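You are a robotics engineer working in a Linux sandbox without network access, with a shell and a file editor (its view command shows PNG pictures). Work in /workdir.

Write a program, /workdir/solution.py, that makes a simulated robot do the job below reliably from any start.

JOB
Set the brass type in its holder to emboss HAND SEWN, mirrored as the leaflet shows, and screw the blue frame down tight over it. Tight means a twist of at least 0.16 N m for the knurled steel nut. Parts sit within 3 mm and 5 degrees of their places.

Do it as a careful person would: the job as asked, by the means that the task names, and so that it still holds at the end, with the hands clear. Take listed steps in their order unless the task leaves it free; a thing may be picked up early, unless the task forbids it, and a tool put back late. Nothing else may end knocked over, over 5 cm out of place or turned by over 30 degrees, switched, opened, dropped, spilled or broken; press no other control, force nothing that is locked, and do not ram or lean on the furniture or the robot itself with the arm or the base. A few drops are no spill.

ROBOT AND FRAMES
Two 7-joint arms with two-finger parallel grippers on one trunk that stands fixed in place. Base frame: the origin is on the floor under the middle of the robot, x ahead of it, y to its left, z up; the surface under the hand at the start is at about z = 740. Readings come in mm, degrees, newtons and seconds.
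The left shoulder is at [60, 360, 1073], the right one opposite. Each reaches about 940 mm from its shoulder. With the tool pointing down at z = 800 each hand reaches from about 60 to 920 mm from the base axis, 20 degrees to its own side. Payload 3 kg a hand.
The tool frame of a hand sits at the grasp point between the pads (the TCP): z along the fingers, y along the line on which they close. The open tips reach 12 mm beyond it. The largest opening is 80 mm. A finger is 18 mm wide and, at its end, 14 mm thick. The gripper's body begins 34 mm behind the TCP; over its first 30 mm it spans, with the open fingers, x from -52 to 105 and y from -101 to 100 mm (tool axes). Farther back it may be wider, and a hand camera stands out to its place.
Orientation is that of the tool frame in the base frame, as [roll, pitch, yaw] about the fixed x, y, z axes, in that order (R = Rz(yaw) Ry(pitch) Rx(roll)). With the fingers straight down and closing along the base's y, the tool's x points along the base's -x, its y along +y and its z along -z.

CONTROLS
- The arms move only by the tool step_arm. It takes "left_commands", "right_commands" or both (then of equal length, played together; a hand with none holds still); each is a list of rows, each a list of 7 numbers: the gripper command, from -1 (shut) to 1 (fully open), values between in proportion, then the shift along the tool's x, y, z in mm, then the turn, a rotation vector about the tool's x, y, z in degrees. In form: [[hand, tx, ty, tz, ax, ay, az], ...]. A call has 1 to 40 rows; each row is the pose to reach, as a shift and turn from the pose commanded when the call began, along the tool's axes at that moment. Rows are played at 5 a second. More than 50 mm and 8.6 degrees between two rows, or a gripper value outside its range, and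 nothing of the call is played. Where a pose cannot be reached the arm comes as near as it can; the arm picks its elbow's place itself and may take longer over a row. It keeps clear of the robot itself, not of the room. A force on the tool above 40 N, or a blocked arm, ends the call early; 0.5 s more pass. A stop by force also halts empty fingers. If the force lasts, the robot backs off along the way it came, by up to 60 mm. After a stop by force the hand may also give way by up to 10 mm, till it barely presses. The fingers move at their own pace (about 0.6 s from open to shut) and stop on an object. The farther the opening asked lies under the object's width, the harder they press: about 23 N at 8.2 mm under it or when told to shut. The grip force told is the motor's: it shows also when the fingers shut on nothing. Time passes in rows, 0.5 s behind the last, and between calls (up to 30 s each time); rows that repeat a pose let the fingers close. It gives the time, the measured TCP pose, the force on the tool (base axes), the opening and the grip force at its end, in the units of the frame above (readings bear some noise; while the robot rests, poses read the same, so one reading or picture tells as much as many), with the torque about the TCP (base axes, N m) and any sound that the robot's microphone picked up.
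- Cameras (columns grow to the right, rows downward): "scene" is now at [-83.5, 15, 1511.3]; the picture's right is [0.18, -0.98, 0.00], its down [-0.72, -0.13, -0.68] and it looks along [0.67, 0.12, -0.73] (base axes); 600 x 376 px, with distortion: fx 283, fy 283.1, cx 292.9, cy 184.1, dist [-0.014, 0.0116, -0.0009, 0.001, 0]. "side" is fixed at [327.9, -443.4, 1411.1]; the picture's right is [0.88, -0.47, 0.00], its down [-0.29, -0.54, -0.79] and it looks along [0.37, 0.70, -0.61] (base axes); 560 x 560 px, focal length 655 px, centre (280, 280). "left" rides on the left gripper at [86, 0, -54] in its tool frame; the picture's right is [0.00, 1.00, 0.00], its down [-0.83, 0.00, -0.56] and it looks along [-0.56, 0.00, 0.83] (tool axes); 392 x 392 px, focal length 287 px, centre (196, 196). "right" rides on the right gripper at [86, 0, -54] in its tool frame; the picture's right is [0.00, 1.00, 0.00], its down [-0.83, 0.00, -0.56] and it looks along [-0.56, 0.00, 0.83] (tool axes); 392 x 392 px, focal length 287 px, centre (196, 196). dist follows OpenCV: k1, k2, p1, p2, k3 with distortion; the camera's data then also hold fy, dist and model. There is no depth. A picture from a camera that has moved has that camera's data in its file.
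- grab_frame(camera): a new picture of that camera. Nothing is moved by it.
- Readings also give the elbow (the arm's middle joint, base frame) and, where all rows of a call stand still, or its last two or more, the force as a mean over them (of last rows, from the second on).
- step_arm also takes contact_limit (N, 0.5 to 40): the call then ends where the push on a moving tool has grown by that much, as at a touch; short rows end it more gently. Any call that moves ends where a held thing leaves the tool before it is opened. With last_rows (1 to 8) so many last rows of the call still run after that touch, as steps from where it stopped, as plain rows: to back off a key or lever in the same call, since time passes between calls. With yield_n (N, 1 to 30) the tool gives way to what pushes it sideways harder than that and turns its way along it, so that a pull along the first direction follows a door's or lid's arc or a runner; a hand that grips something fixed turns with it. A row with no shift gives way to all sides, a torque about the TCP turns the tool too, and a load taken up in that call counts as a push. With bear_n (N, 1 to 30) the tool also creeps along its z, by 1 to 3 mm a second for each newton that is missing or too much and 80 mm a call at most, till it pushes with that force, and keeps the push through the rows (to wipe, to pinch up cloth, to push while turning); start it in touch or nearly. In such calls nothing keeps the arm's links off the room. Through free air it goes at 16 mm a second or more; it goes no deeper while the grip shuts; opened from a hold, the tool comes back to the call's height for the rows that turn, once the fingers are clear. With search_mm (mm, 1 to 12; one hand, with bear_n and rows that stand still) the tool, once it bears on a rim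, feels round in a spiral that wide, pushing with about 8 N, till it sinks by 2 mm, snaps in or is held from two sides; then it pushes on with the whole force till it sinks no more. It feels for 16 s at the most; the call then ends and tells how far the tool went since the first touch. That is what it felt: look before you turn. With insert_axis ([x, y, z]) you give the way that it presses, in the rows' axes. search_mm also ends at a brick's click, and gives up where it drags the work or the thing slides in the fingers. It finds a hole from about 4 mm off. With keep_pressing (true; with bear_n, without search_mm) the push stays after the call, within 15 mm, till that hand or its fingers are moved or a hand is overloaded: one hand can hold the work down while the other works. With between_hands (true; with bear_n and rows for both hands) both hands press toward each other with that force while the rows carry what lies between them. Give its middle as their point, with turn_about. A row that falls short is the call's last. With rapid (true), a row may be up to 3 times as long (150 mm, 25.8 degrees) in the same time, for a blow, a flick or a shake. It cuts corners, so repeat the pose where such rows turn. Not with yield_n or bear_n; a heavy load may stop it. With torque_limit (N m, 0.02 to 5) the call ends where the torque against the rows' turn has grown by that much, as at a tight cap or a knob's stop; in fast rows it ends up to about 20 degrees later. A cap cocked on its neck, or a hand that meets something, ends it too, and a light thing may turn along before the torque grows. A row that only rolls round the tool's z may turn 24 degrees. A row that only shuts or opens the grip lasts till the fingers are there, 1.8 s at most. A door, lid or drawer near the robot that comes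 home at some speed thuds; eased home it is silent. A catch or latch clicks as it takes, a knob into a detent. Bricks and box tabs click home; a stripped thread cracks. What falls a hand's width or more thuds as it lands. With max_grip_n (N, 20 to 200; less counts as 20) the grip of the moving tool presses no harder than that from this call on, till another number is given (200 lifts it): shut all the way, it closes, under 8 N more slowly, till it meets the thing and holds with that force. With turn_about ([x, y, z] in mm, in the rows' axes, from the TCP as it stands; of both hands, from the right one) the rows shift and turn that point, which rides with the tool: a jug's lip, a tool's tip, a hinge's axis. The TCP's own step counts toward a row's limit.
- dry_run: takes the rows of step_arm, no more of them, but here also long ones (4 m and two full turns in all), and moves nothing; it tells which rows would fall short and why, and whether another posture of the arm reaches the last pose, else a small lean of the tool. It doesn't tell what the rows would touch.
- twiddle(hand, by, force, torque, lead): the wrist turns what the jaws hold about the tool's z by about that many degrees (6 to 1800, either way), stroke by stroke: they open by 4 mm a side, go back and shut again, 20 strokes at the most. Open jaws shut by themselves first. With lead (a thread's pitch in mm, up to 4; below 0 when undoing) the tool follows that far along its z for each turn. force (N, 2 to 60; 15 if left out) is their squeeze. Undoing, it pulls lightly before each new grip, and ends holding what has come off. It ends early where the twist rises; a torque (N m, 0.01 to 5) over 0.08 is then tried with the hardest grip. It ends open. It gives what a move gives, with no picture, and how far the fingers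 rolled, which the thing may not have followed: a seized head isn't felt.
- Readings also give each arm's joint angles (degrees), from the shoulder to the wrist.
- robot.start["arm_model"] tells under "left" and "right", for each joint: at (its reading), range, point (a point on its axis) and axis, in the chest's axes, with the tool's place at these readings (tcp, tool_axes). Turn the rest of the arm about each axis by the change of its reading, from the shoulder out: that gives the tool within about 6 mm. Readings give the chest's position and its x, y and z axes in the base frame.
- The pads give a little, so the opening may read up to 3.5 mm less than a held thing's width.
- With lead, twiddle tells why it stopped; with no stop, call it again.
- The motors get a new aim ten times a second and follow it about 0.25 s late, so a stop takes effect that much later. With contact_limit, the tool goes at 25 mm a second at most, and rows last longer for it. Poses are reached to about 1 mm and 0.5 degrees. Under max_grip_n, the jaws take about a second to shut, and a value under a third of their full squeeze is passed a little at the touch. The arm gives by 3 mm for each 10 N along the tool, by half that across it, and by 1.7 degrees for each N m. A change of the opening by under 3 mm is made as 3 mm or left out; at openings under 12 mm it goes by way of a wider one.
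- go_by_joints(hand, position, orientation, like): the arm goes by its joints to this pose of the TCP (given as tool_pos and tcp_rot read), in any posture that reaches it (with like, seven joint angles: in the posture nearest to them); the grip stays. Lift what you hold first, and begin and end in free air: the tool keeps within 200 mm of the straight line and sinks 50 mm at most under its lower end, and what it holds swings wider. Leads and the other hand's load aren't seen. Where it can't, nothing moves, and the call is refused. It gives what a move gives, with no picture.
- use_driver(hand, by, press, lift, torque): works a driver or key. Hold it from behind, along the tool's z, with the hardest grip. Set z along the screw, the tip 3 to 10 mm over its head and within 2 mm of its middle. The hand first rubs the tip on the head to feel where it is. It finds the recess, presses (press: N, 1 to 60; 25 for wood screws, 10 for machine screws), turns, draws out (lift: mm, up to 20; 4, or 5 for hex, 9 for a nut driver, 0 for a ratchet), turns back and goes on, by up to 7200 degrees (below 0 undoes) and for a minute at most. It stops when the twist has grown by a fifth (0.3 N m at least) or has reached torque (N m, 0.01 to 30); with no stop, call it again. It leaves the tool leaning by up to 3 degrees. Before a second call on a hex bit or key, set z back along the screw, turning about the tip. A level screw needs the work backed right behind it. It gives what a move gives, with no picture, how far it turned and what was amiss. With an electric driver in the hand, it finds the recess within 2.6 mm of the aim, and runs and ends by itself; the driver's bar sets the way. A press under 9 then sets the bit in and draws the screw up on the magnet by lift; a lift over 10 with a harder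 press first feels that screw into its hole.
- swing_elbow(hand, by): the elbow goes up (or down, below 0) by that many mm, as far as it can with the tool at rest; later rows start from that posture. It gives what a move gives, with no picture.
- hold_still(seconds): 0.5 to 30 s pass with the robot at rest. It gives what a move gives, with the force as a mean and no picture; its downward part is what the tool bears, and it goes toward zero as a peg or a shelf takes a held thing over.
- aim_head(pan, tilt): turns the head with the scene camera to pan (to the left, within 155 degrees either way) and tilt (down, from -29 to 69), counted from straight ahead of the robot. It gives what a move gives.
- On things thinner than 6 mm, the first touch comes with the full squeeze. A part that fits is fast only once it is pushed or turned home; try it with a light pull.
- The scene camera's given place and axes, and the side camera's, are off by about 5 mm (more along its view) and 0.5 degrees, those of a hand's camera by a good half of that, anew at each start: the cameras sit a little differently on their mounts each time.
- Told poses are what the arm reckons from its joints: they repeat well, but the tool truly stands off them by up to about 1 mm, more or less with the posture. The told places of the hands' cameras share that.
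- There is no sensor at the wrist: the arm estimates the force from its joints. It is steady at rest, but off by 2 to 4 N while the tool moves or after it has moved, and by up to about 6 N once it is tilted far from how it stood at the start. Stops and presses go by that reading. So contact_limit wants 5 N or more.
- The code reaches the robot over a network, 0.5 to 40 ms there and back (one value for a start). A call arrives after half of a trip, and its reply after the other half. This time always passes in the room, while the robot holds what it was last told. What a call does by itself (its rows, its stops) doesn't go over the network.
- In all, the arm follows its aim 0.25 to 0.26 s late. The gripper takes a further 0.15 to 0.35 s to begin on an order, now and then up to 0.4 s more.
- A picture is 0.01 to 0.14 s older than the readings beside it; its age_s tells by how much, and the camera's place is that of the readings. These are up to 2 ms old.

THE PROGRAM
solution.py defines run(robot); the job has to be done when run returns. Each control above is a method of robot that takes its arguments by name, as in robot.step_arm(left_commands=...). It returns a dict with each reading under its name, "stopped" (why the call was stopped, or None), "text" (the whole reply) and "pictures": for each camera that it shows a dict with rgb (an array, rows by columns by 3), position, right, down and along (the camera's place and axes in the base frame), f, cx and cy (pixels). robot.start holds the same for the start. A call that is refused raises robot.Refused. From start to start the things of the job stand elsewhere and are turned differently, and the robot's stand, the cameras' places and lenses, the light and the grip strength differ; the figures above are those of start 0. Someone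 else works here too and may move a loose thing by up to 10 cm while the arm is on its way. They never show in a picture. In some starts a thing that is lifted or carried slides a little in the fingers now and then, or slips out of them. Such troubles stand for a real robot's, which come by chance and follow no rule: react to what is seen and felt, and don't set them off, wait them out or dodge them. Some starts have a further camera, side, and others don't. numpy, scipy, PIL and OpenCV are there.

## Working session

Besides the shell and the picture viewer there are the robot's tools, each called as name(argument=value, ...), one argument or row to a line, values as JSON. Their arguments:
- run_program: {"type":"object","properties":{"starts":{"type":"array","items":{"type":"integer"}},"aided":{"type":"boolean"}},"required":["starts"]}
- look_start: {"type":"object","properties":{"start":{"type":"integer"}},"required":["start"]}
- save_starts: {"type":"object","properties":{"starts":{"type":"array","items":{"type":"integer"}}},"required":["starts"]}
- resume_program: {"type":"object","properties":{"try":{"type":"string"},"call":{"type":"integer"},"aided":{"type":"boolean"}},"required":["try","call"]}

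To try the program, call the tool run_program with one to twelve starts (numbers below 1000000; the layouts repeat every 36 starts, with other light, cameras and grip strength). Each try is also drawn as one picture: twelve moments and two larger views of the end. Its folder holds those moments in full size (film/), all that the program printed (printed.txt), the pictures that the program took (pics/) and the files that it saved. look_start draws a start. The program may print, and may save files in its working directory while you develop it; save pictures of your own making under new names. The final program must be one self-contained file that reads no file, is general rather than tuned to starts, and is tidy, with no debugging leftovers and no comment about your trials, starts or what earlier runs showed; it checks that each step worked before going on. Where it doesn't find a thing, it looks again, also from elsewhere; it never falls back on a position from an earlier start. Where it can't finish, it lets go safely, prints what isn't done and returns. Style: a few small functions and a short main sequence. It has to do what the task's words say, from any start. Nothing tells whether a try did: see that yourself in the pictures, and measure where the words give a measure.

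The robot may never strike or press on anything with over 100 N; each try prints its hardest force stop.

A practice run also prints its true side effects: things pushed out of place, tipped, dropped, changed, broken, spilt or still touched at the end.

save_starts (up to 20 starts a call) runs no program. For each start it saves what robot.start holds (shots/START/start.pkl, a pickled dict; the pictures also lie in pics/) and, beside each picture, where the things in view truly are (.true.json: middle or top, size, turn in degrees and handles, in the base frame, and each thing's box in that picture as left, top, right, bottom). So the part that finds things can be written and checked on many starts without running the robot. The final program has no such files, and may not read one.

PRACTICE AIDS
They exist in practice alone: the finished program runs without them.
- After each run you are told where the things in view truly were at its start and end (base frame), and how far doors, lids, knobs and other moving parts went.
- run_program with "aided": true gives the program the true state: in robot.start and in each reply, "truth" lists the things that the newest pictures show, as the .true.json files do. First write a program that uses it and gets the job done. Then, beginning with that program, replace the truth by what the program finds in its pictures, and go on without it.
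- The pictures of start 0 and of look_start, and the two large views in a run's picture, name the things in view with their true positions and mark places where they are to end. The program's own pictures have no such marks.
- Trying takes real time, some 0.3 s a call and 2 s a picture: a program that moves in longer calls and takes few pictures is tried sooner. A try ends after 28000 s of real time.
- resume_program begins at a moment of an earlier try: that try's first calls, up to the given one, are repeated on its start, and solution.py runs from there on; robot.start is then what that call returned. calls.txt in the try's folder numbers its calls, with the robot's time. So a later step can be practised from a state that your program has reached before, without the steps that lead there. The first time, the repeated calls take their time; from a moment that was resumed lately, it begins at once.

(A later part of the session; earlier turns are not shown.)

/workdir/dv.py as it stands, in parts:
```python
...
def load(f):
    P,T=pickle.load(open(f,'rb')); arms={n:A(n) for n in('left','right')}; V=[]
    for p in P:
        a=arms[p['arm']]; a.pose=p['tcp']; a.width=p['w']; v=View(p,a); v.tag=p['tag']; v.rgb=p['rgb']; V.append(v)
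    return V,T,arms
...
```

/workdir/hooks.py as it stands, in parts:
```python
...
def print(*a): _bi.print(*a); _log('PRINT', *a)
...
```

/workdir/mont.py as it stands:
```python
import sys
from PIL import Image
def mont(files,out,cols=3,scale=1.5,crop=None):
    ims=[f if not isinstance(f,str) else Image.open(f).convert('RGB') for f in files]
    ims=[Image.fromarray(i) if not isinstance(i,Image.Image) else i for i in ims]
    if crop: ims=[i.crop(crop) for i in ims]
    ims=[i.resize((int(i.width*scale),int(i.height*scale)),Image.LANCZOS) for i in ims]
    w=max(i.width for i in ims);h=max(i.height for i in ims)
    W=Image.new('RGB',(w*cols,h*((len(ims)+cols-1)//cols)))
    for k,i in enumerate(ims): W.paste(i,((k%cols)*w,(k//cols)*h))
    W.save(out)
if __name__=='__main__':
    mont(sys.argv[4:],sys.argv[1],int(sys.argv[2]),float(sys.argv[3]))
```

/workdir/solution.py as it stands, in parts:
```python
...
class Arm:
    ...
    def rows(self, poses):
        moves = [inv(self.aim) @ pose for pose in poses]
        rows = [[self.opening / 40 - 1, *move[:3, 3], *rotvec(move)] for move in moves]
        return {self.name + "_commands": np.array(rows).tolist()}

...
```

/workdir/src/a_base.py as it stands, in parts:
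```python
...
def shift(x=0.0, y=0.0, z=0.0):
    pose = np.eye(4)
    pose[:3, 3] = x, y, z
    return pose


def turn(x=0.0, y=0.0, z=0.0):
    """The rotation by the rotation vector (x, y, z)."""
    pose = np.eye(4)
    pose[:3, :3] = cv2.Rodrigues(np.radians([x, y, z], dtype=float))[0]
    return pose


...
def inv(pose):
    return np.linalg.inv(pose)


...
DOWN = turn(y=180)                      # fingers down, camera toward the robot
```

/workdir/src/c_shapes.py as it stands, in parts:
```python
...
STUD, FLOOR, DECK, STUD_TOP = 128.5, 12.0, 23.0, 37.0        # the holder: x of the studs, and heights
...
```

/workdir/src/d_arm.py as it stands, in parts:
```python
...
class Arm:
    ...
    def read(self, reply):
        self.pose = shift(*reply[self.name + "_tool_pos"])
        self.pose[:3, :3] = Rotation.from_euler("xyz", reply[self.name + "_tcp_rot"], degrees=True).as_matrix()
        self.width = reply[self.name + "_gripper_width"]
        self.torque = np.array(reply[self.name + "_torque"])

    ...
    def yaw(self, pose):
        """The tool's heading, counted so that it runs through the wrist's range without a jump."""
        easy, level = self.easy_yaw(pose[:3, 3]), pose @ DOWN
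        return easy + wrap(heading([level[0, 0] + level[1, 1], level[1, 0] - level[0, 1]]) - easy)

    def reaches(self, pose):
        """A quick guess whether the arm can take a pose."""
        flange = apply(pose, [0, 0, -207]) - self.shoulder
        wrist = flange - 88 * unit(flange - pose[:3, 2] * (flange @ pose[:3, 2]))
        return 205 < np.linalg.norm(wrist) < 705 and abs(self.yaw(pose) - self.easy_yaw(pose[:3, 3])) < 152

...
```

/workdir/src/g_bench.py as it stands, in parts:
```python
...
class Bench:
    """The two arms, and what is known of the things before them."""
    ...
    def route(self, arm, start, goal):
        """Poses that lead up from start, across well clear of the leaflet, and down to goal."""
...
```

View /workdir/runs/013_start37/film.png

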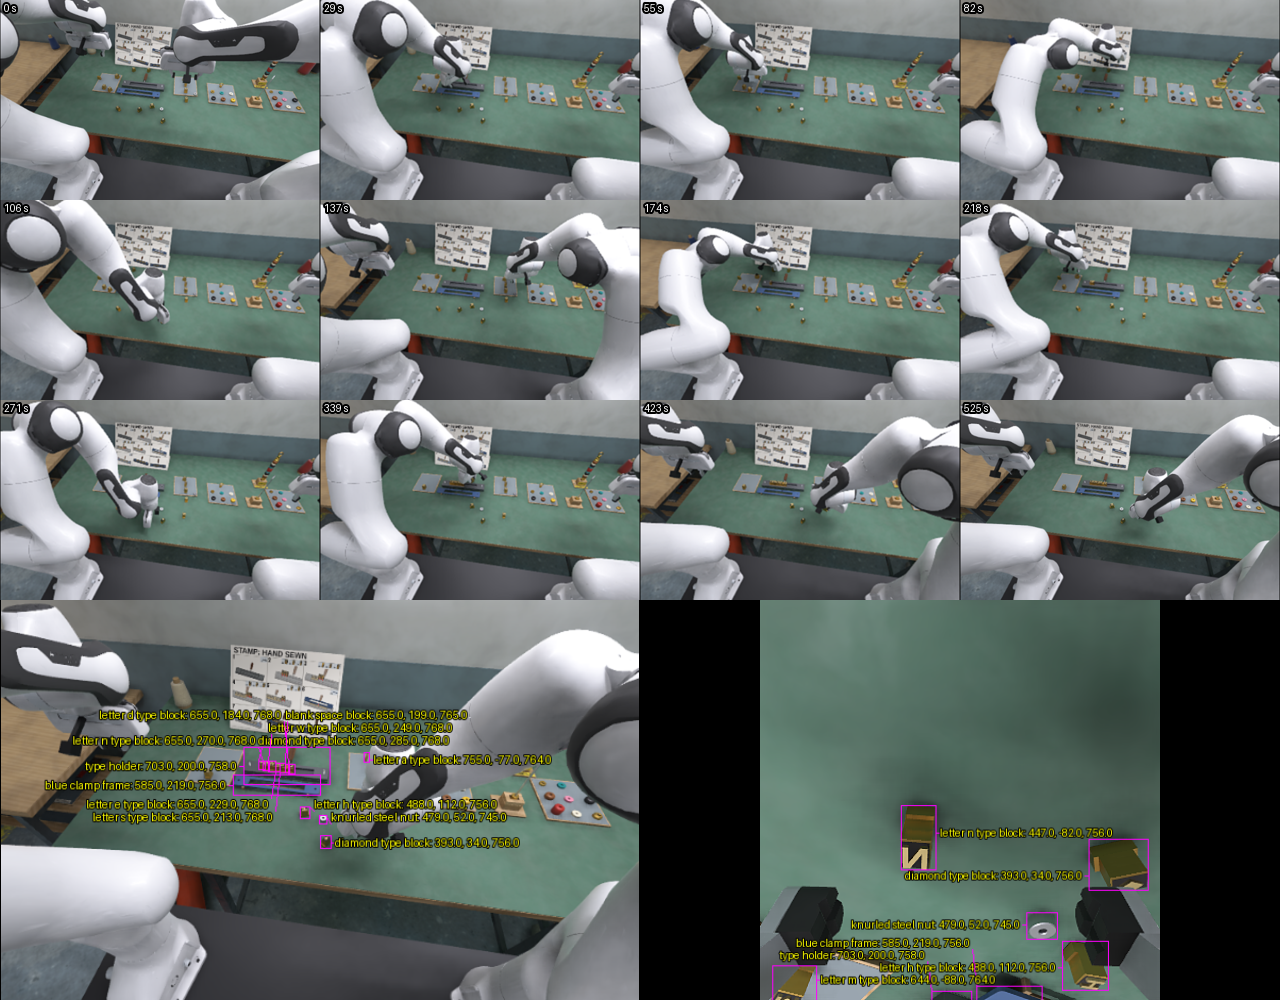

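```bash
cd /workdir && cat runs/013_start37/printed.txt | head -20; grep -n -i 'force\|stopp\|blocked' runs/013_start37/log.txt | cut -c1-330 | head; grep -n 'dry:' runs/013_start37/log.txt | cut -c1-200 | head -14; grep -n 'restage\|set_block\|PRINT' runs/013_start37/log.txt | cut -c1-150 | head -24
```

```text
Trying again: the N did not come to hand
Stopped, as 1.2000000000000002 is not a number from -1 to 1. Not done: block 8 (N), block 9 (A), block 10 (H), block 11 (diamond), the frame, the first nut, the second nut
    ~~~~^^^^^^^^^^^^^^^
  File "solution.py", line 1165, in run
    bench.travel(arm, arm.rest)
    ~~~~~~~~~~~~^^^^^^^^^^^^^^^
  File "solution.py", line 705, in travel
    stopped = arm.play(self.route(arm, arm.aim, goal) + [goal] * 2)
  File "solution.py", line 394, in play
    reply = self.robot.step_arm(**self.rows(part), **options)
  File "solution.py", line 1187, in f
    try: r = getattr(s._r, k)(**kw)
             ~~~~~~~~~~~~~~~~^^^^^^
    return self._answer()
           ~~~~~~~~~~~~^^
Refused: 1.2000000000000002 is not a number from -1 to 1

183: 180.0 #131     . l 10 {'contact_limit': 7} [447.1 -82.7 773. ] F [ 2.2 -0.4  0.8] Tz -0.04 w 16.1 24.7 j [ 27  37  20 118 -47  26  86] stopped in row 9 (left hand): the force on the tool changed by as much as was asked; the commanded pose now lies on the row's line 
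253: 252.1 #177     . l 10 {'contact_limit': 7} [405.1 114.6 772.1] F [ 1.4 -0.3  0.4] Tz -0.18 w 15.0 24.9 j [ -39   55   63  135  -54   53 -113] stopped in row 9 (left hand): the force on the tool changed by as much as was asked; the commanded pose now lies on the row's line 
303: 299.4 #208    . l 10 {'contact_limit': 9} [655.2 207.3 776.7] F [1.5 1.4 0.4] Tz 0.04 w 20.7 25.1 j [-24  48  40 108 -46  41 -48] stopped in row 10 (left hand): the force on the tool changed by as much as was asked; the commanded pose now lies on the row's lin 
374: 371.7 #254     . r 10 {'contact_limit': 7} [448.3 -82.8 766. ] F [-0.9 -0.4 -1.3] Tz -0.07 w 20.7 25.0 j [ 64  29 -23 138  36  19  70] stopped in row 9 (right hand): the force on the tool changed by as much as was asked; the commanded pose now lies on the row's lin 
399: 399.2 #275     . r 10 {'contact_limit': 7} [447.1 -82.5 768.8] F [-2.5 -0.4  0.7] Tz 0.11 w 20.7 25.0 j [ 64  28 -23 138  34  19  71] stopped in row 8 (right hand): the force on the tool passed its limit at 40 N (the readings are from after the stop); the commande 
424: 427.9 #296     . r 10 {'contact_limit': 7} [447.4 -82.3 768.1] F [-1.1  0.1 -2. ] Tz 0.02 w 20.7 25.1 j [ 63  28 -22 138  34  19  71] stopped in row 9 (right hand): the force on the tool changed by as much as was asked; the commanded pose now lies on the row's lin 
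449: 456.6 #317     . r 10 {'contact_limit': 7} [446.9 -82.5 767.6] F [-0.7 -0.6 -1. ] Tz 0.01 w 20.7 25.0 j [ 63  28 -22 138  33  19  72] stopped in row 8 (right hand): the force on the tool changed by as much as was asked; the commanded pose now lies on the row's lin 
474: 485.5 #338     . r 10 {'contact_limit': 7} [447.4 -82.6 768.4] F [-0.9  0.1  0.8] Tz 0.0 w 20.7 24.5 j [ 62  28 -22 138  33  19  72] stopped in row 9 (right hand): the force on the tool changed by as much as was asked; the commanded pose now lies on the row's lin 
499: 513.5 #359     . r 10 {'contact_limit': 7} [447.1 -82.6 767.8] F [-2.7 -1.  -1.8] Tz -0.06 w 20.7 25.0 j [ 63  28 -22 138  32  19  72] stopped in row 9 (right hand): the force on the tool changed by as much as was asked; the commanded pose now lies on the row's lin 
512: 521.9 #367  PRINT Stopped, as 1.2000000000000002 is not a number from -1 to 1. Not done: block 8 (N), block 9 (A), block 10 (H), block 11 (diamond), the frame, the first nut, the second nut
34:  36.6 #25    dry: left hand would fall short: row 12, 13, 14 (row 12: joint 7 at its end (1 is at the shoulder); short by 9.0 mm and 112.0 degrees; another posture of t
187: 182.9 #134      dry: right hand would fall short: row 5, 6, 7, 8 (row 5: the arm would meet the other arm; short by 76.0 mm and 5.0 degrees; no clear posture reaches the l
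361: 351.0 #243   dry: left hand would fall short: row 9, 10, 11, 12, 13, 14 (row 9: joint 7 at its end (1 is at the shoulder); short by 21.0 mm and 155.0 degrees; another p
362: 351.0 #244   dry: left hand would fall short: row 9, 10, 11, 12, 13, 14 (row 9: joint 7 at its end (1 is at the shoulder); short by 21.0 mm and 155.0 degrees; another p
384: 380.2 #262   dry: left hand would fall short: row 9, 10, 11, 12, 13, 14, 15, 16 (row 9: the arm would meet the other arm; short by 15.0 mm and 81.0 degrees; another pos
385: 380.2 #263   dry: left hand would fall short: row 7, 8, 9, 10, 11, 12 (row 7: the arm would meet the other arm; short by 16.0 mm and 2.0 degrees; another posture of the
386: 380.2 #264   dry: left hand would fall short: row 9, 10, 11, 12, 13, 14, 15, 16 (row 9: the arm would meet the other arm; short by 15.0 mm and 81.0 degrees; another pos
387: 380.2 #265   dry: left hand would fall short: row 7, 8, 9, 10, 11, 12 (row 7: the arm would meet the other arm; short by 16.0 mm and 2.0 degrees; another posture of the
389: 380.2 #266    dry: left hand would fall short: row 12, 13, 14, 15, 16, 17 (row 12: the arm would meet the other arm; short by 10.0 mm and 80.0 degrees; no clear posture 
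409: 407.5 #283   dry: left hand would fall short: row 9, 10, 11, 12, 13, 14, 15, 16 (row 9: the arm would meet the other arm; short by 15.0 mm and 80.0 degrees; another pos
410: 407.5 #284   dry: left hand would fall short: row 7, 8, 9, 10, 11, 12 (row 7: the arm would meet the other arm; short by 21.0 mm and 2.0 degrees; another posture of the
411: 407.5 #285   dry: left hand would fall short: row 9, 10, 11, 12, 13, 14, 15, 16 (row 9: the arm would meet the other arm; short by 15.0 mm and 80.0 degrees; another pos
412: 407.5 #286   dry: left hand would fall short: row 7, 8, 9, 10, 11, 12 (row 7: the arm would meet the other arm; short by 21.0 mm and 2.0 degrees; another posture of the
414: 407.5 #287    dry: left hand would fall short: row 12, 13, 14, 15, 16, 17 (row 12: the arm would meet the other arm; short by 10.0 mm and 80.0 degrees; no clear posture 
32:  36.6 #24  set_block  0
173: 165.8 #123  set_block  1
174: 165.8 #123   restage  N<[810.1 304.3   0.8] y-131.1 t0.3>
218: 213.9 #154  set_block  2
242: 235.0 #168  set_block  3
243: 235.0 #168   restage  E<[822.3 190.6  -0.1] y57.0 t0.0>
287: 284.7 #199  set_block  4
311: 305.2 #213  set_block  5
335: 326.4 #227  set_block  6
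360: 351.0 #242  set_block  7
363: 351.0 #244   restage  N<[447.9 -82.5  -0.1] y89.6 t0.0>
388: 380.2 #265   restage  N<[448.  -82.    2.2] y119.2 t0.2>
413: 407.5 #286   restage  N<[448.2 -83.5   1.7] y119.7 t0.3>
438: 436.3 #307   restage  N<[447.8 -82.6   1.9] y118.7 t0.2>
463: 464.9 #328   restage  N<[447.7 -83.3   2.1] y119.6 t0.3>
488: 494.0 #349   restage  N<[448.2 -83.5   2.2] y119.2 t0.1>
509: 521.9 #366  PRINT Trying again: the N did not come to hand
512: 521.9 #367  PRINT Stopped, as 1.2000000000000002 is not a number from -1 to 1. Not done: block 8 (N), block 9 (A), block 10 (H), block 11 (diamon
```

```bash
cd /workdir && sed -n 1,60p runs/013_start37/log.txt | cut -c1-210; echo ...; sed -n 130,240p runs/013_start37/log.txt | cut -c1-230
```

```text
   0.0 #0  survey 
   2.2 #1   . l 8  [ 399.7  539.9 1039.9] F [ 2.2 -3.6  0.4] Tz 0.08 w 80.0 0.0 j [-17 -27 -10 150  -6  56 -23]  
   4.5 #2   . r 9  [600.2  59.6 999.5] F [-2.5 -0.5 -0.3] Tz -0.15 w 80.0 0.0 j [31 28  8 91 -4 62 40]  
   4.5 #3   pic 0
   6.7 #4   . r 8  [ 399.6   60.  1000.5] F [-2.1  0.   0.1] Tz -0.27 w 80.0 0.1 j [ 37   4  14 125  -1  51  52]  
   6.7 #5   pic 1
   9.1 #6   . r 9  [ 400.  -179.3 1000.4] F [-1.2 -1.9 -0.2] Tz -0.03 w 80.0 0.0 j [ 28 -23   0 154   0  49  28]  
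   9.1 #7   pic 2
  11.3 #8   . r 8  [ 600.5 -180.2 1000. ] F [-0.7 -0.4  0.6] Tz -0.1 w 80.0 0.0 j [ 23   8  -5 119   1  53  18]  
  11.3 #9   pic 3
  14.5 #10   . r 13  [ 399.3 -539.8 1039.8] F [-1.3  0.  -1.5] Tz -0.18 w 80.0 0.1 j [  1 -30 -28 150 -16  58 -15]  
  16.7 #11   . l 8  [600.2 539.8 999.6] F [ 0.8 -1.8  0.4] Tz -0.04 w 80.0 0.2 j [-11   8  -7 119   1  53 -19]  
  16.7 #12   pic 4
  18.9 #13   . l 8  [ 400.5  540.7 1000.3] F [ 1.8 -1.4 -0.6] Tz -0.11 w 80.0 0.1 j [-17 -23 -11 154  -6  49 -23]  
  18.9 #14   pic 5
  21.3 #15   . l 9  [ 399.5  299.5 1000. ] F [ 2.3 -2.3 -1.5] Tz -0.14 w 80.0 0.0 j [  0 -32  10 160   7  51   5]  
  21.3 #16   pic 6
  23.4 #17   . l 8  [599.6 300.2 999.7] F [ 3.2 -3.3  1.9] Tz -0.08 w 80.0 0.0 j [ -4   4  10 125  -1  51   7]  
  23.4 #18   pic 7
  23.4 #18   find_holder (   )
  23.4 #18   find_holder -> holder<[653.4 195.6  -0. ] y-90.0 t0.0>
  23.4 #18   find_frame (   )
  23.4 #18   find_frame -> frame<[583.4 214.6  14. ] y-90.4 t0.0>
  23.4 #18   find_leaflet (   )
  23.4 #18   find_leaflet -> leaflet<[866.5 260.1   0. ] y-91.8 t0.0>
  28.6 #19   . l 10  [584.2 214.2 852.3] F [ 2.3 -0.3  2.1] Tz -0.13 w 80.0 0.0 j [  8  20   7 129  -4  32  68]  
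  28.6 #20   pic 8
  32.6 #21   . l 17  [583.1 214.4 851.2] F [ 3.1 -0.8  1.6] Tz -0.08 w 80.0 0.0 j [-12  22  26 128 -18  33 -32]  
  32.6 #22   pic 9
  36.6 #23   . l 17  [583.5 215.2 851.4] F [ 3.1 -1.   0.7] Tz -0.01 w 80.0 0.0 j [ -32   29   46  127  -35   37 -131]  
  36.6 #24   pic 10
  36.6 #24  set_block  0
  36.6 #24   inspect  block [680. 525. 740.]
  36.6 #25    dry: left hand would fall short: row 12, 13, 14 (row 12: joint 7 at its end (1 is at the shoulder); short by 9.0 mm and 112.0 degrees; another posture of t
  43.3 #27    . l 21  [705.6 488.7 834.4] F [ 0.9 -0.2  1. ] Tz -0.04 w 80.0 0.1 j [-21  38  11 102 -10  42 -25]  
  44.1 #28    . l 1  [705.5 488.7 834.4] F [ 0.9 -0.2  0.9] Tz -0.03 w 80.0 0.1 j [-21  38  11 102 -10  42 -26]  
  44.1 #29    pic 11
  45.9 #30    . l 6  [656.8 560.7 835.7] F [ 0.5 -0.4  0. ] Tz 0.0 w 80.0 0.0 j [-30  33  11 109 -10  38 -32]  
  45.9 #31    pic 12
  45.9 #31    find_block [680. 525. 740.] ( )
  45.9 #31    find_block -> blank<[678.6 523.7   7.8] y-15.3 t0.0>
  45.9 #31   inspect  block [595. 455. 740.]
  49.9 #33    . l 8  [634.4 436.4 836.8] F [ 0.9 -1.5  2.7] Tz 0.0 w 80.0 0.0 j [-15  26   7 121  -6  33   6]  
  49.9 #34    pic 13
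  51.5 #35    . l 5  [557.2 473.3 835.7] F [ 2.3 -1.3  0.2] Tz 0.02 w 80.0 0.1 j [-20  18   7 135  -4  27   1]  
  51.5 #36    pic 14
  51.5 #36    find_block [595. 455. 740.] ( )
  51.5 #36    find_block -> B<[594.9 454.4   8.9] y-90.5 t0.5>
  51.5 #36   inspect  block [577.5 410.  740. ]
  55.2 #38    . l 7  [616.  388.3 835.6] F [ 0.5 -0.3  0.8] Tz 0.07 w 80.0 0.1 j [-12  24   9 126  -7  31   8]  
  55.2 #39    pic 15
  57.0 #40    . l 6  [540.9 432.3 836.1] F [ 3.1 -0.6  0.6] Tz 0.0 w 80.0 0.1 j [-17  15   8 140  -5  25   1]  
  57.0 #41    pic 16
  57.0 #41    find_block [577.5 410.  740. ] ( )
  57.0 #41    find_block -> N<[578.  408.7   8.8] y62.7 t0.3>
  57.0 #41   inspect  block [710.  402.5 740. ]
  61.0 #43    . l 8  [747.8 379.1 836.8] F [ 1.8 -0.7 -0.6] Tz -0.01 w 80.0 0.1 j [-10  42   9  94  -8  46   7]  
  61.0 #44    pic 17
  63.4 #45    . l 5  [674.3 425.4 835.9] F [2.1 0.4 0.1] Tz -0.14 w 80.0 0.1 j [-15  31   9 112  -8  37   3]  
  63.4 #46    pic 18
...
 127.6 #96    . r 6  [661.2 -77.5 836.2] F [ 1.5  0.2 -1.1] Tz -0.17 w 80.0 0.0 j [ 31  38  -6 100   6  42  -2]  
 127.6 #97    pic 38
 127.6 #97    find_block [702.5 -87.5 740. ] ( )
 127.6 #97    find_block -> T<[704.  -86.3   9.6] y-87.9 t0.3>
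 127.6 #97   inspect  block [567.5 -92.5 740. ]
 131.1 #99    . r 5  [611.4 -97.7 836.3] F [-1.  -1.3 -1.2] Tz 0.02 w 80.0 0.0 j [ 31  30  -6 114   5  36  -6]  
 131.1 #100    pic 39
 132.7 #101    . r 5  [525.6 -86.6 835.9] F [-1.8  1.2 -0.6] Tz -0.09 w 80.0 0.0 j [ 36  22  -5 129   4  30   0]  
 132.7 #102    pic 40
 132.7 #102    find_block [567.5 -92.5 740. ] ( )
 132.7 #102    find_block -> D<[571.6 -94.5   1.9] y94.3 t0.4>
 132.7 #102   inspect  nut [ 630. -150.  740.]
 136.7 #104    . r 8  [ 672.5 -160.8  836.4] F [-1.5 -1.5  0.3] Tz -0.18 w 80.0 0.0 j [ 26  35  -9 106   8  40  -7]  
 136.7 #105    pic 41
 138.3 #106    . r 5  [ 589.4 -138.2  836.2] F [-2.6  0.1 -1.4] Tz -0.02 w 80.0 0.0 j [ 31  26  -8 122   7  33  -2]  
 138.3 #107    pic 42
 138.3 #107    find_nut [ 630. -150.  740.] ( )
 138.3 #107    find_nut -> nut<[ 627.4 -151.2    8.3] y55.8 t0.0>
 138.3 #108   take  diamond<[450.2 181.7   1.1] y54.0 t0.2> G(left <[450.2 181.8  26.1] y-126.0 t179.8> o31)
 141.9 #109    . r 14  [ 399.4 -540.3 1039.4] F [-0.5 -0.5 -2.2] Tz -0.26 w 80.0 0.1 j [  4 -31 -30 150 -18  58 -14]  
 145.3 #110    . l 14  [452.1 182.2 816.3] F [ 0.9 -1.4  1.7] Tz -0.04 w 30.6 0.1 j [-10  15  30 149 -21  19  94]  
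 145.3 #111    pic 43
 145.3 #111      fit <[450.3 181.4   1.1] y54.3 t0.2> met 0.81 moved [-0.3 -0.3 -0. ] [-0.   0.   0.3] [('diamond ', [450.0, 182.0, 756.0], 54.0, 0)]
 148.3 #112    . l 8 {'contact_limit': 12} [450.4 181.7 766.5] F [ 0.8 -0.7  1.2] Tz -0.05 w 30.6 0.1 j [ -2  24  19 146 -35  13 104]  
 149.7 #113    . l 2  [450.3 181.7 766.5] F [ 0.6 -0.5  1.3] Tz -0.07 w 20.7 25.5 j [ -2  24  19 146 -35  13 104]  
 149.7 #113   hover  <[-85.3   0.   12. ] y0.0 t0.0> (0 0 45)
 154.5 #114    . l 21  [655.  286.1 837.1] F [ 0.9 -1.1 -0.5] Tz 0.0 w 20.7 25.1 j [-38  41  47 114 -44  44 -55]  
 155.8 #115    . l 4  [655.5 286.  823.6] F [ 2.2 -1.6  0.7] Tz 0.06 w 20.7 25.0 j [-37  42  46 114 -45  43 -54]  
 155.8 #116    pic 44
 155.8 #116    check_grip left 
 155.8 #116       fit <[655.9 286.4  57.7] y-90.0 t0.5> met 0.70 moved [-0.4  0.3 -0.9] [ 0.2  0.1 -0. ] [('diamond ', [655.0, 286.0, 813.0], -90.0, 0)]
 155.8 #116    check_grip -> 0.70
 155.8 #116      fit <[655.5 201.3   0. ] y-90.0 t0.0> met 0.86 moved [-1.1  0.2 -0. ] [-0. -0.  0.] [('type hol', [703.0, 200.0, 758.0], -90.0, 0)]
 155.8 #116   lower  <[-85.3   0.   12. ] y0.0 t0.0> 36 ((3 0) (4 0) (3 1) (3 -1)) 5
 157.1 #117    . l 3  [655.1 283.4 813.7] F [ 2.2 -0.6  1.9] Tz -0.14 w 20.7 25.4 j [-36  44  45 113 -45  43 -54]  
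 159.6 #118    . l 10 {'contact_limit': 9} [654.8 282.3 778.3] F [ 1.2 -2.6  3.8] Tz 0.04 w 20.7 25.4 j [-34  47  41 111 -48  41 -52]  
 161.4 #119   . l 6  [655.2 285.1 778.4] F [ 2.6 -6.7  0.5] Tz 0.08 w 20.7 25.1 j [-34  47  41 112 -48  40 -53]  
 162.5 #120   . l 3  [655.2 285.1 778.4] F [ 1.9 -4.9  3. ] Tz 0.07 w 20.7 25.5 j [-34  47  41 112 -48  40 -53]  
 164.3 #121   . l 2  [655.1 285.  778.4] F [ 1.3 -2.1  0.5] Tz 0.03 w 30.7 0.0 j [-34  47  41 112 -48  40 -53]  
 165.8 #122   . l 5  [654.7 285.8 822.7] F [ 2.  -1.7 -0.6] Tz 0.01 w 30.7 0.0 j [-37  42  45 113 -44  43 -55]  
 165.8 #122   check_seat  diamond<[450.3 181.4   1.1] y54.3 t0.2> <[-85.3   0.   12. ] y0.0 t0.0>
 165.8 #123    pic 45
 165.8 #123      fit <[655.2 285.8  13.3] y-90.2 t0.6> met 0.75 moved [ 0.7 -0.2  1.3] [-0.6 -0.3 -0.2] [('diamond ', [655.0, 285.0, 768.0], -90.0, 0)]
 165.8 #123  set_block  1
 165.8 #123   restage  N<[810.1 304.3   0.8] y-131.1 t0.3>
 165.8 #125    take  N<[810.1 304.3   0.8] y-131.1 t0.3> G(left <[810.2 304.3  33.4] y138.9 t170.3> o26)
 169.2 #126     . l 13  [810.7 305.1 822.9] F [ 2.6 -1.   0.6] Tz -0.02 w 25.7 0.0 j [-23  58  36  80 -32  45 -23]  
 169.2 #127     pic 46
 169.2 #127       fit <[810.2 304.3   0.8] y-132.4 t0.3> met 0.69 moved [-0.1  0.1  0. ] [-0.   0.  -1.2] [('letter n', [810.0, 305.0, 756.0], 49.0, 0)]
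 172.2 #128     . l 8 {'contact_limit': 12} [810.  304.1 774.2] F [ 1.5 -0.9  0.9] Tz 0.05 w 25.7 0.0 j [-21  63  33  77 -34  43 -24]  
 173.5 #129     . l 2  [810.  304.1 773. ] F [ 1.9 -0.8  1.5] Tz 0.04 w 16.1 25.4 j [-21  63  33  77 -34  42 -24]  
 173.5 #129    set_down  left <[447.5 -82.5   0. ] y-90.0 t0.0>
 177.7 #130     . l 18  [446.8 -81.9 791.6] F [ 3.  -2.  -2.6] Tz 0.01 w 16.1 25.0 j [ 26  35  22 120 -46  28  84]  
 180.0 #131     . l 10 {'contact_limit': 7} [447.1 -82.7 773. ] F [ 2.2 -0.4  0.8] Tz -0.04 w 16.1 24.7 j [ 27  37  20 118 -47  26  86] stopped in row 9 (left hand): the force on the tool changed by as much as was asked; the comma
 181.4 #132     . l 2  [447.1 -82.7 773. ] F [ 2.4 -0.7  0.6] Tz -0.04 w 28.1 0.0 j [ 27  37  20 118 -47  26  86]  
 182.9 #133     . l 5  [447.4 -82.5 817.6] F [ 3.8  0.4 -2.4] Tz 0.11 w 28.1 0.0 j [ 24  32  24 121 -42  30  82]  
 182.9 #133     inspect  block [447.5 -82.5 740. ]
 182.9 #134      dry: right hand would fall short: row 5, 6, 7, 8 (row 5: the arm would meet the other arm; short by 76.0 mm and 5.0 degrees; no clear posture reaches the l
 186.0 #136      . l 12  [ 452.6 -126.   836.3] F [ 0.6 -2.4 -0.4] Tz 0.0 w 79.5 0.1 j [ 14  41  40 108 -37  44  26]  
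 186.0 #137      pic 47
 187.5 #138      . l 5  [443.9 -40.5 836.6] F [ 1.2 -2.7 -0.2] Tz 0.01 w 79.5 0.0 j [  3  32  42 124 -35  37  21]  
 187.5 #139      pic 48
 187.5 #139      find_block [447.5 -82.5 740. ] ( )
 187.5 #139      find_block -> N<[447.9 -82.5  -0.1] y89.6 t0.0>
 187.5 #140   take  N<[578.  408.7   8.8] y62.7 t0.3> G(left <[579.1 410.9  33.8] y-117.3 t179.7> o31)
 193.6 #141    . l 18  [579.1 410.2 823.2] F [ 0.  -0.9  2.3] Tz 0.02 w 30.6 0.1 j [-23  22  16 133 -13  27  66]  
 193.6 #142    pic 49
 193.6 #142      fit <[578.2 408.5   8.8] y62.9 t0.3> met 0.78 moved [-0.1 -0.3 -0. ] [-0.  -0.   0.2] [('letter n', [578.0, 409.0, 764.0], 63.0, 0)]
 196.5 #143    . l 8 {'contact_limit': 12} [579.4 411.4 774. ] F [ 0.8 -1.9  1.2] Tz -0.06 w 30.6 0.0 j [-22  29  14 130 -17  22  69]  
 197.9 #144    . l 2  [579.3 411.4 774. ] F [ 1.  -2.   1.4] Tz -0.07 w 20.7 25.0 j [-22  29  14 130 -17  22  69]  
 197.9 #144   hover  <[-70.   0.  12.] y0.0 t0.0> (0 0 45)
 202.6 #145    . l 21  [651.3 276.5 836.4] F [ 1.9 -2.5 -1.2] Tz 0.0 w 20.7 25.1 j [-34  38  43 115 -38  42 -49]  
 204.2 #146    . l 5  [655.2 269.7 822.2] F [ 2.4 -1.9 -0.3] Tz -0.03 w 20.7 25.0 j [-32  41  42 113 -41  42 -55]  
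 204.2 #147    pic 50
 204.2 #147    check_grip left 
 204.2 #147       fit <[655.3 272.8  56.7] y-89.9 t1.2> met 0.75 moved [-0.8  0.2 -0.5] [ 0.   1.2 -0. ] [('letter n', [655.0, 272.0, 812.0], -90.0, 1)]
 204.2 #147    check_grip -> 0.75
 204.2 #147      fit <[655.3 201.    0. ] y-90.0 t0.0> met 0.83 moved [ 0.2 -0.3 -0. ] [ 0. -0. -0.] [('type hol', [702.0, 200.0, 758.0], -90.0, 0)]
 204.2 #147   lower  <[-70.   0.  12.] y0.0 t0.0> 36 ((3 0) (4 0) (3 1) (3 -1)) 5
 205.4 #148    . l 3  [655.5 265.4 813.6] F [ 2.5 -0.4  0.5] Tz 0.04 w 20.7 25.1 j [-32  42  42 113 -41  41 -55]  
 207.9 #149    . l 10 {'contact_limit': 9} [654.8 265.1 778.5] F [-2.7 -0.6  5.6] Tz -0.04 w 20.7 25.2 j [-30  46  38 112 -44  38 -54]  
 209.7 #150   . l 6  [655.  267.5 778.4] F [-2.1 -5.7  4.2] Tz 0.01 w 20.7 24.7 j [-30  46  38 112 -44  38 -54]  
 210.8 #151   . l 3  [655.  267.5 778.4] F [-0.4 -4.2  3.8] Tz -0.01 w 20.7 24.9 j [-30  46  38 112 -44  38 -54]  
 212.4 #152   . l 2  [655.  267.5 778.4] F [-0.3 -1.4  1.6] Tz -0.03 w 29.7 0.1 j [-30  46  38 112 -44  38 -54]  
 213.9 #153   . l 5  [655.  268.2 822.6] F [1.4 0.1 0.4] Tz -0.02 w 29.7 0.1 j [-33  41  42 114 -40  41 -56]  
 213.9 #153   check_seat  N<[578.2 408.5   8.8] y62.9 t0.3> <[-70.   0.  12.] y0.0 t0.0>
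 213.9 #154    pic 51
 213.9 #154      fit <[655.3 271.6  12.9] y-90.3 t0.4> met 0.66 moved [-0.5  0.2  0.9] [-0.1  0.4 -0.3] [('letter n', [655.0, 270.0, 768.0], -90.0, 0)]
 213.9 #154  set_block  2
 213.9 #155   take  W<[709.9 401.7   9.3] y-13.2 t0.3> G(left <[710.  401.6  34.3] y166.8 t179.7> o31)
 217.6 #156    . l 15  [710.3 401.9 824.1] F [ 1.7 -1.2  0. ] Tz 0.07 w 29.7 0.0 j [-27  41  26 102 -26  43  -1]  
 217.6 #157    pic 52
 217.6 #157      fit <[709.8 402.1   9.3] y-13.3 t0.3> met 0.83 moved [-0.2  0.3 -0. ] [ 0.  -0.  -0.1] [('letter w', [710.0, 402.0, 764.0], -13.0, 0)]
 220.6 #158    . l 8 {'contact_limit': 12} [710.2 401.  774.6] F [ 1.9 -2.5 -0.2] Tz 0.15 w 29.7 0.1 j [-26  46  23 101 -27  39   0]  
 221.9 #159    . l 2  [710.2 401.1 774.7] F [ 1.7 -1.6  0.3] Tz 0.07 w 20.8 24.9 j [-26  46  23 101 -27  39   0]  
 221.9 #159   hover  <[-49.3   0.   12. ] y-0.0 t0.0> (0 0 45)
 225.7 #160    . l 16  [655.5 249.8 822.6] F [ 0.5  0.3 -2.3] Tz 0.06 w 20.8 25.5 j [-30  41  42 112 -40  42 -54]  
 225.7 #161    pic 53
 225.7 #161    check_grip left 
 225.7 #161       fit <[655.9 249.6  56.2] y-89.7 t0.0> met 0.71 moved [ 0.1  0.4 -1.4] [ 0.1  0.2 -0. ] [('letter w', [656.0, 250.0, 812.0], -90.0, 0)]
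 225.7 #161    check_grip -> 0.71
 225.7 #161      fit <[655.4 200.    0. ] y-90.0 t0.0> met 0.86 moved [1.1 0.2 0. ] [-0. -0. -0.] [('type hol', [703.0, 200.0, 758.0], -90.0, 0)]
 225.7 #161   lower  <[-49.3   0.   12. ] y-0.0 t0.0> 36 ((3 0) (4 0) (3 1) (3 -1)) 5
 226.9 #162    . l 3  [655.1 246.9 814.3] F [ 1.3  0.1 -0.4] Tz 0.0 w 20.8 24.9 j [-29  42  41 112 -41  42 -53]  
 229.4 #163    . l 10 {'contact_limit': 9} [655.4 246.5 778.7] F [ 2.  -1.8  1.9] Tz -0.03 w 20.8 25.0 j [-26  46  38 111 -44  39 -52]  
 231.2 #164   . l 6  [655.2 249.2 779. ] F [ 3.8 -6.4  0.6] Tz -0.09 w 20.8 25.2 j [-27  46  38 111 -44  39 -52]  
 232.3 #165   . l 3  [655.2 249.2 779. ] F [ 3.5 -5.1  0.6] Tz -0.1 w 20.8 25.0 j [-27  46  38 111 -44  39 -52]  
 233.5 #166   . l 2  [655.2 249.7 778.9] F [ 3.  -1.6  1.1] Tz -0.1 w 29.8 0.0 j [-27  46  38 111 -44  39 -52]  
 235.0 #167   . l 5  [655.2 249.2 823.5] F [ 0.  -1.6  0.8] Tz 0.14 w 29.8 0.1 j [-30  41  41 112 -40  42 -54]  
 235.0 #167   check_seat  W<[709.8 402.1   9.3] y-13.3 t0.3> <[-49.3   0.   12. ] y-0.0 t0.0>
 235.0 #168    pic 54
```

```bash
cd /workdir && cat dv.py; grep -n '' runs/013_start37/calls.txt | sed -n 240,250p | cut -c1-600
```

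```text
"""offline helpers"""
import pickle,glob,time,os,sys
from types import SimpleNamespace as NS
from mont import mont
for f in ['a_base','b_view','c_shapes','e_find','f_parts']:
    if os.path.exists(f'/workdir/src/{f}.py'): exec(compile(open(f'/workdir/src/{f}.py').read(),f'src/{f}.py','exec'))
np.set_printoptions(precision=2,suppress=True,linewidth=170)
class A:
    def __init__(s,n): s.name=n; s.lens=np.eye(4); s.balance=None
def load(f):
    P,T=pickle.load(open(f,'rb')); arms={n:A(n) for n in('left','right')}; V=[]
    for p in P:
        a=arms[p['arm']]; a.pose=p['tcp']; a.width=p['w']; v=View(p,a); v.tag=p['tag']; v.rgb=p['rgb']; V.append(v)
    return V,T,arms
def classes(v):
    im=np.zeros(v.free.shape+(3,),np.uint8)
    for m,c in((v.table,(0,90,0)),(v.grey,(170,170,170)),(v.blue,(0,0,255)),(v.wood,(200,0,0)),(v.brass,(255,230,0)),(v.dark,(90,0,90))): im[m]=c
    im[v.free==0]//=3
    return im
def overlay(v,items,K=4,size=100,centre=None,reach=2):
    im=cv2.resize(v.rgb,None,fx=K,fy=K,interpolation=cv2.INTER_CUBIC)
    for shape,pose in items:
        pts,_,off,st=find_edges(shape,pose,v,reach)
        for u,o,s in zip(v.project(pts),off,st): cv2.circle(im,tuple(int(a) for a in (u+.5)*K),1+(K>4),(0,255,255) if s*np.exp(-o*o)>.4 else (255,0,0),-1)
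    if size is None: return im
    c=v.project(apply(items[0][1],[0,0,12]) if centre is None else centre); c=np.clip(c,size/2,392-size/2).astype(int)
    return im[(c[1]-size//2)*K:(c[1]+size//2)*K,(c[0]-size//2)*K:(c[0]+size//2)*K]
RUNS=sorted(glob.glob('/workdir/runs/01[2-4]_start*/data.pkl'))
240:240 349.4 s step_arm
241:241 351.0 s step_arm
242:242 351.0 s grab_frame
243:243 351.1 s dry_run
244:244 351.1 s dry_run
245:245 351.2 s dry_run
246:246 351.3 s dry_run
247:247 355.0 s step_arm
248:248 358.8 s step_arm
249:249 358.8 s grab_frame
250:250 361.8 s step_arm
```

```bash
cd /workdir && export OMP_NUM_THREADS=1 OPENBLAS_NUM_THREADS=1 && cat > t5.py <<'E'
import pickle,glob
from types import SimpleNamespace as NS
for f in sorted(glob.glob('src/*.py')): exec(compile(open(f).read(),f,'exec'))
np.set_printoptions(precision=1,suppress=True,linewidth=170)
st=pickle.load(open('shots/1/start.pkl','rb'))
r=NS(start=st)
b=Bench(r); a=b.left
print(a.shoulder)
a.aim=a.pose=shift(655,184,823)@turn(z=-90)@DOWN
holder=shift(655.4,199.6,740)@turn(z=-90)
N=shift(447.9,-82.5,740)@turn(z=89.6)
slot=shift(32,0,FLOOR)
for st_ in (0,180):
  for sp in (0,180):
    tool=slot@shift(2.3,0,25)@turn(z=st_)@DOWN; place=slot@turn(z=sp); grip=inv(place)@tool
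    print(st_,sp,a.yaw(N@grip),a.reaches(N@grip),a.yaw(holder@tool),a.reaches(holder@tool))
    g=[N@grip,holder@tool]
    poses=[p for x,y in zip([a.aim]+g,g) for p in b.route(a,x,y)]
    print([round(a.yaw(p)) for p in poses[::-(2+len(poses)//40)][::-1]])
E
python3 t5.py
```

```text
[  60.   360.1 1073.1]
0 0 -270.40000000000003 False -90.00000000000001 True
[-90, -114, -137, -161, -184, -208, -231, -255, -270, -270, -255, -231, -208, -184, -161, -137, -114, -90, -90]
0 180 -90.4 True -90.00000000000001 True
[-90, -90, -90, -90, -90, -90, -90, -90, -90, -90, -90, -90, -90]
180 0 -90.40000000000003 True 89.99999999999999 False
[-90, -90, -90, -90, -90, -75, -51, -28, -4, 19, 43, 66, 90, 90]
180 180 -270.4 False 89.99999999999999 False
[-106, -129, -153, -176, -200, -223, -247, -270, -270, -263, -239, -216, -192, -169, -145, -122, -98, -75, -51, -28, -4, 19, 43, 66, 90, 90]
```

```bash
cd /workdir && python3 - <<'E'
import glob
s='\n'.join(open(f).read() for f in sorted(glob.glob('src/*.py')))
s+='''
def run(robot):
    st=dict(robot.start)
    print(sorted(st.keys()))
    class A(Arm):
        def __init__(s):
            s.robot=robot; s.name='left'; s.side=1; s.shoulder=np.array([60,360,1073.]); s.read(st); s.aim=s.pose; s.opening=30
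    a=A()
    b=Bench.__new__(Bench); b.ground=np.zeros((2750,4000),np.float32)
    holder=shift(655.4,199.6,740)@turn(z=-90)
    N=shift(447.9,-82.5,740)@turn(z=89.6)
    slot=shift(32,0,FLOOR)
    for st_,sp in ((0,180),(180,0)):
        tool=slot@shift(2.3,0,25)@turn(z=st_)@DOWN; place=slot@turn(z=sp); grip=inv(place)@tool
        g=[N@grip,holder@tool]
        poses=[p for x,y in zip([a.aim]+g,g) for p in b.route(a,x,y)]
        for sub in (poses[::-2][::-1],poses[-40:]):
            print(len(sub),robot.dry_run(**a.rows(sub))['text'][:420])
'''
open('solution.py','w').write(s)
E
```

```text
(no output)
```

resume_program(
  try="013_start37",
  call=241,
)

```text
start 37: the program ran to its end; ended at 351 s after 4 calls; force stops 0; side effects: none; picture: runs/014_start37/film.png
truly, at the start (base frame, mm): type holder middle [703.0, 200.0, 758.0], turned -90.0 degrees; diamond type block middle [450.0, 182.0, 756.0], turned 54.0 degrees; letter n type block middle [810.0, 305.0, 756.0], turned 49.0 degrees; letter w type block middle [710.0, 402.0, 764.0], turned -13.0 degrees; letter e type block middle [822.0, 191.0, 756.0], turned 57.0 degrees; letter s type block middle [439.0, 311.0, 756.0], turned -31.0 degrees; blank space block middle [678.0, 524.0, 761.0], turned 164.0 degrees; letter d type block middle [571.0, -94.0, 756.0], turned 94.0 degrees; letter n type block middle [578.0, 409.0, 764.0], turned 63.0 degrees; letter a type block middle [755.0, -77.0, 764.0], turned 163.0 degrees; letter h type block middle [488.0, 112.0, 756.0], turned -161.0 degrees; diamond type block middle [393.0, 34.0, 756.0], turned 53.0 degrees; blue clamp frame middle [585.0, 219.0, 756.0], turned -90.0 degrees; knurled steel nut middle [627.0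, -151.0, 753.0], turned 74.0 degrees; knurled steel nut middle [479.0, 52.0, 745.0], turned 57.0 degrees; letter b type block middle [595.0, 455.0, 764.0], turned -90.0 degrees
truly, at the end (base frame, mm): type holder middle [703.0, 200.0, 758.0], turned -90.0 degrees; diamond type block middle [655.0, 285.0, 768.0], turned -90.0 degrees; letter n type block middle [447.0, -82.0, 756.0], turned 90.0 degrees; letter w type block middle [655.0, 249.0, 768.0], turned -90.0 degrees; letter e type block middle [655.0, 229.0, 768.0], turned -90.0 degrees; letter s type block middle [655.0, 213.0, 768.0], turned -90.0 degrees; blank space block middle [655.0, 199.0, 765.0], turned 90.0 degrees; letter d type block middle [655.0, 184.0, 768.0], turned -90.0 degrees; letter n type block middle [655.0, 270.0, 768.0], turned -90.0 degrees; letter a type block middle [755.0, -77.0, 764.0], turned 163.0 degrees; letter h type block middle [488.0, 112.0, 756.0], turned -161.0 degrees; diamond type block middle [393.0, 34.0, 756.0], turned 53.0 degrees; blue clamp frame middle [585.0, 219.0, 756.0], turned -90.0 degrees; knurled steel nut middle [627.0, -151.0, 753.0], turned 74.0 degrees; knurled steel nut middle [479.0, 52.0, 745.0], turned 57.0 degrees; frame rest middle [585.0, 219.0, 747.0], turned -90.0 degrees
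['arm_model', 'chest axes', 'chest position', 'head pan, tilt', "left joints allow a turn about the tool's z of", 'left_contact_force', 'left_elbow', 'left_grasp_force', 'left_gripper_width', 'left_joint angles', 'left_mean force', 'left_tcp_rot', 'left_tool_pos', 'left_torque', 'pictures', 'right_contact_force', 'right_elbow', 'right_grasp_force', 'right_gripper_width', 'right_joint angles', 'right_mean force', 'right_tcp_rot', 'right_tool_pos', 'right_torque', 'stopped', 'text', 'time']
20 left hand would fall short: row 12, 13, 14, 15, 16, 17, 18, 19, 20 (row 12: joint 7 at its end (1 is at the shoulder); short by 13.0 mm and 155.0 degrees; another posture of the arm reaches the last pose)
40 left hand would fall short: row 24, 25, 26, 27, 28, 29, 30, 31, 32, 33, 34, 35, 36, 37, 38, 39, 40 (row 24: joint 7 at its end (1 is at the shoulder); short by 6.0 mm and 156.0 degrees; another posture of the arm reaches the last pose)
28 left hand would fall short: row 13, 14, 15, 16 (row 13: joint 7 at its end (1 is at the shoulder); short by 17.0 mm and 155.0 degrees; another posture of the arm reaches the last pose)
40 left hand would fall short: row 9, 10, 11, 12, 13, 14, 15 (row 9: joint 7 at its end (1 is at the shoulder); short by 6.0 mm and 155.0 degrees; another posture of the arm reaches the last pose)
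```

```bash
cd /workdir && sed -n 335,360p runs/013_start37/log.txt | grep ' \. ' | cut -c1-170; python3 - <<'E'
import pickle
st=pickle.load(open('shots/1/start.pkl','rb'))
print({k:v for k,v in st.items() if 'allow' in k})
for k,v in st['arm_model']['left'].items(): print(k,v)
E
```

```text
 329.5 #229    . l 12  [571.5 -92.7 817.7] F [ 1.7 -0.6  0.4] Tz -0.12 w 30.6 0.1 j [  7  53  42  92 -42  52 -21]  
 332.5 #231    . l 8 {'contact_limit': 12} [571.5 -92.5 766.9] F [ 2.6 -1.7 -0.2] Tz 0.09 w 30.6 0.1 j [  9  58  39  90 -44  48 -20]  
 333.9 #232    . l 2  [571.6 -92.5 766.9] F [ 2.9 -1.8 -0.2] Tz 0.07 w 20.7 25.6 j [  9  58  39  90 -44  48 -20]  
 338.6 #233    . l 21  [639.9 135.1 836.2] F [ 2.8 -3.2 -0.1] Tz -0.08 w 20.7 24.9 j [  4  33  18 111 -16  38  91]  
 340.8 #234    . l 8  [654.8 183.1 822. ] F [ 2.7 -0.4  0.7] Tz 0.0 w 20.7 24.4 j [  9  33   7 111  -7  36 111]  
 342.0 #236    . l 3  [655.2 178.8 813.8] F [ 2.  -2.2  0.8] Tz 0.05 w 20.7 24.9 j [ 12  34   5 110  -6  36 111]  
 344.6 #237    . l 10 {'contact_limit': 9} [655.3 178.6 778.9] F [-0.4 -0.5  2.3] Tz -0.08 w 20.7 25.4 j [ 18  39  -1 109   0  32 107]  
 346.3 #238   . l 6  [655.1 182.  778.7] F [ 1.5 -3.8  1.4] Tz -0.01 w 20.7 25.2 j [ 18  38  -1 110   0  32 107]  
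 347.5 #239   . l 3  [655.2 182.  778.7] F [ 0.8 -2.2  1.9] Tz 0.0 w 20.7 25.3 j [ 18  38  -1 110   0  32 107]  
 349.4 #240   . l 2  [655.2 182.1 778.7] F [ 1.5 -1.1 -0.8] Tz 0.01 w 29.7 0.0 j [ 18  38  -1 110   0  32 107]  
 351.0 #241   . l 5  [655.3 181.8 822.4] F [ 1.7 -0.6  0. ] Tz 0.01 w 29.7 0.1 j [ 18  33  -1 111   0  36 107]  
{}
at [-11.87, -28.6, 2.79, 152.56, 1.6, 56.02, -10.33]
range [[-164.0, 164.0], [-99.0, 99.0], [-164.0, 164.0], [6.0, 174.0], [-164.0, 164.0], [-33.0, 179.0], [-209.0, 119.0]]
point [[60.0, 360.0, 0.0], [60.0, 360.0, 0.0], [-88.0, 328.9, 277.5], [-16.4, 339.8, 316.9], [342.6, 402.9, 170.6], [342.6, 402.9, 170.6], [429.2, 418.7, 63.6]]
axis [[0.0, 0.0, -1.0], [-0.2057, 0.9786, 0.0], [0.4684, 0.0985, -0.878], [-0.1637, 0.9862, 0.0233], [-0.8158, -0.1486, 0.559], [-0.1791, 0.9838, 0.0002], [0.0001, -0.0001, 1.0]]
slides [False, False, False, False, False, False, False]
tcp [429.2, 418.7, -36.4]
tool_axes [[-1.0, 0.0002, 0.0001], [0.0002, 1.0, 0.0001], [-0.0001, 0.0001, -1.0]]
```

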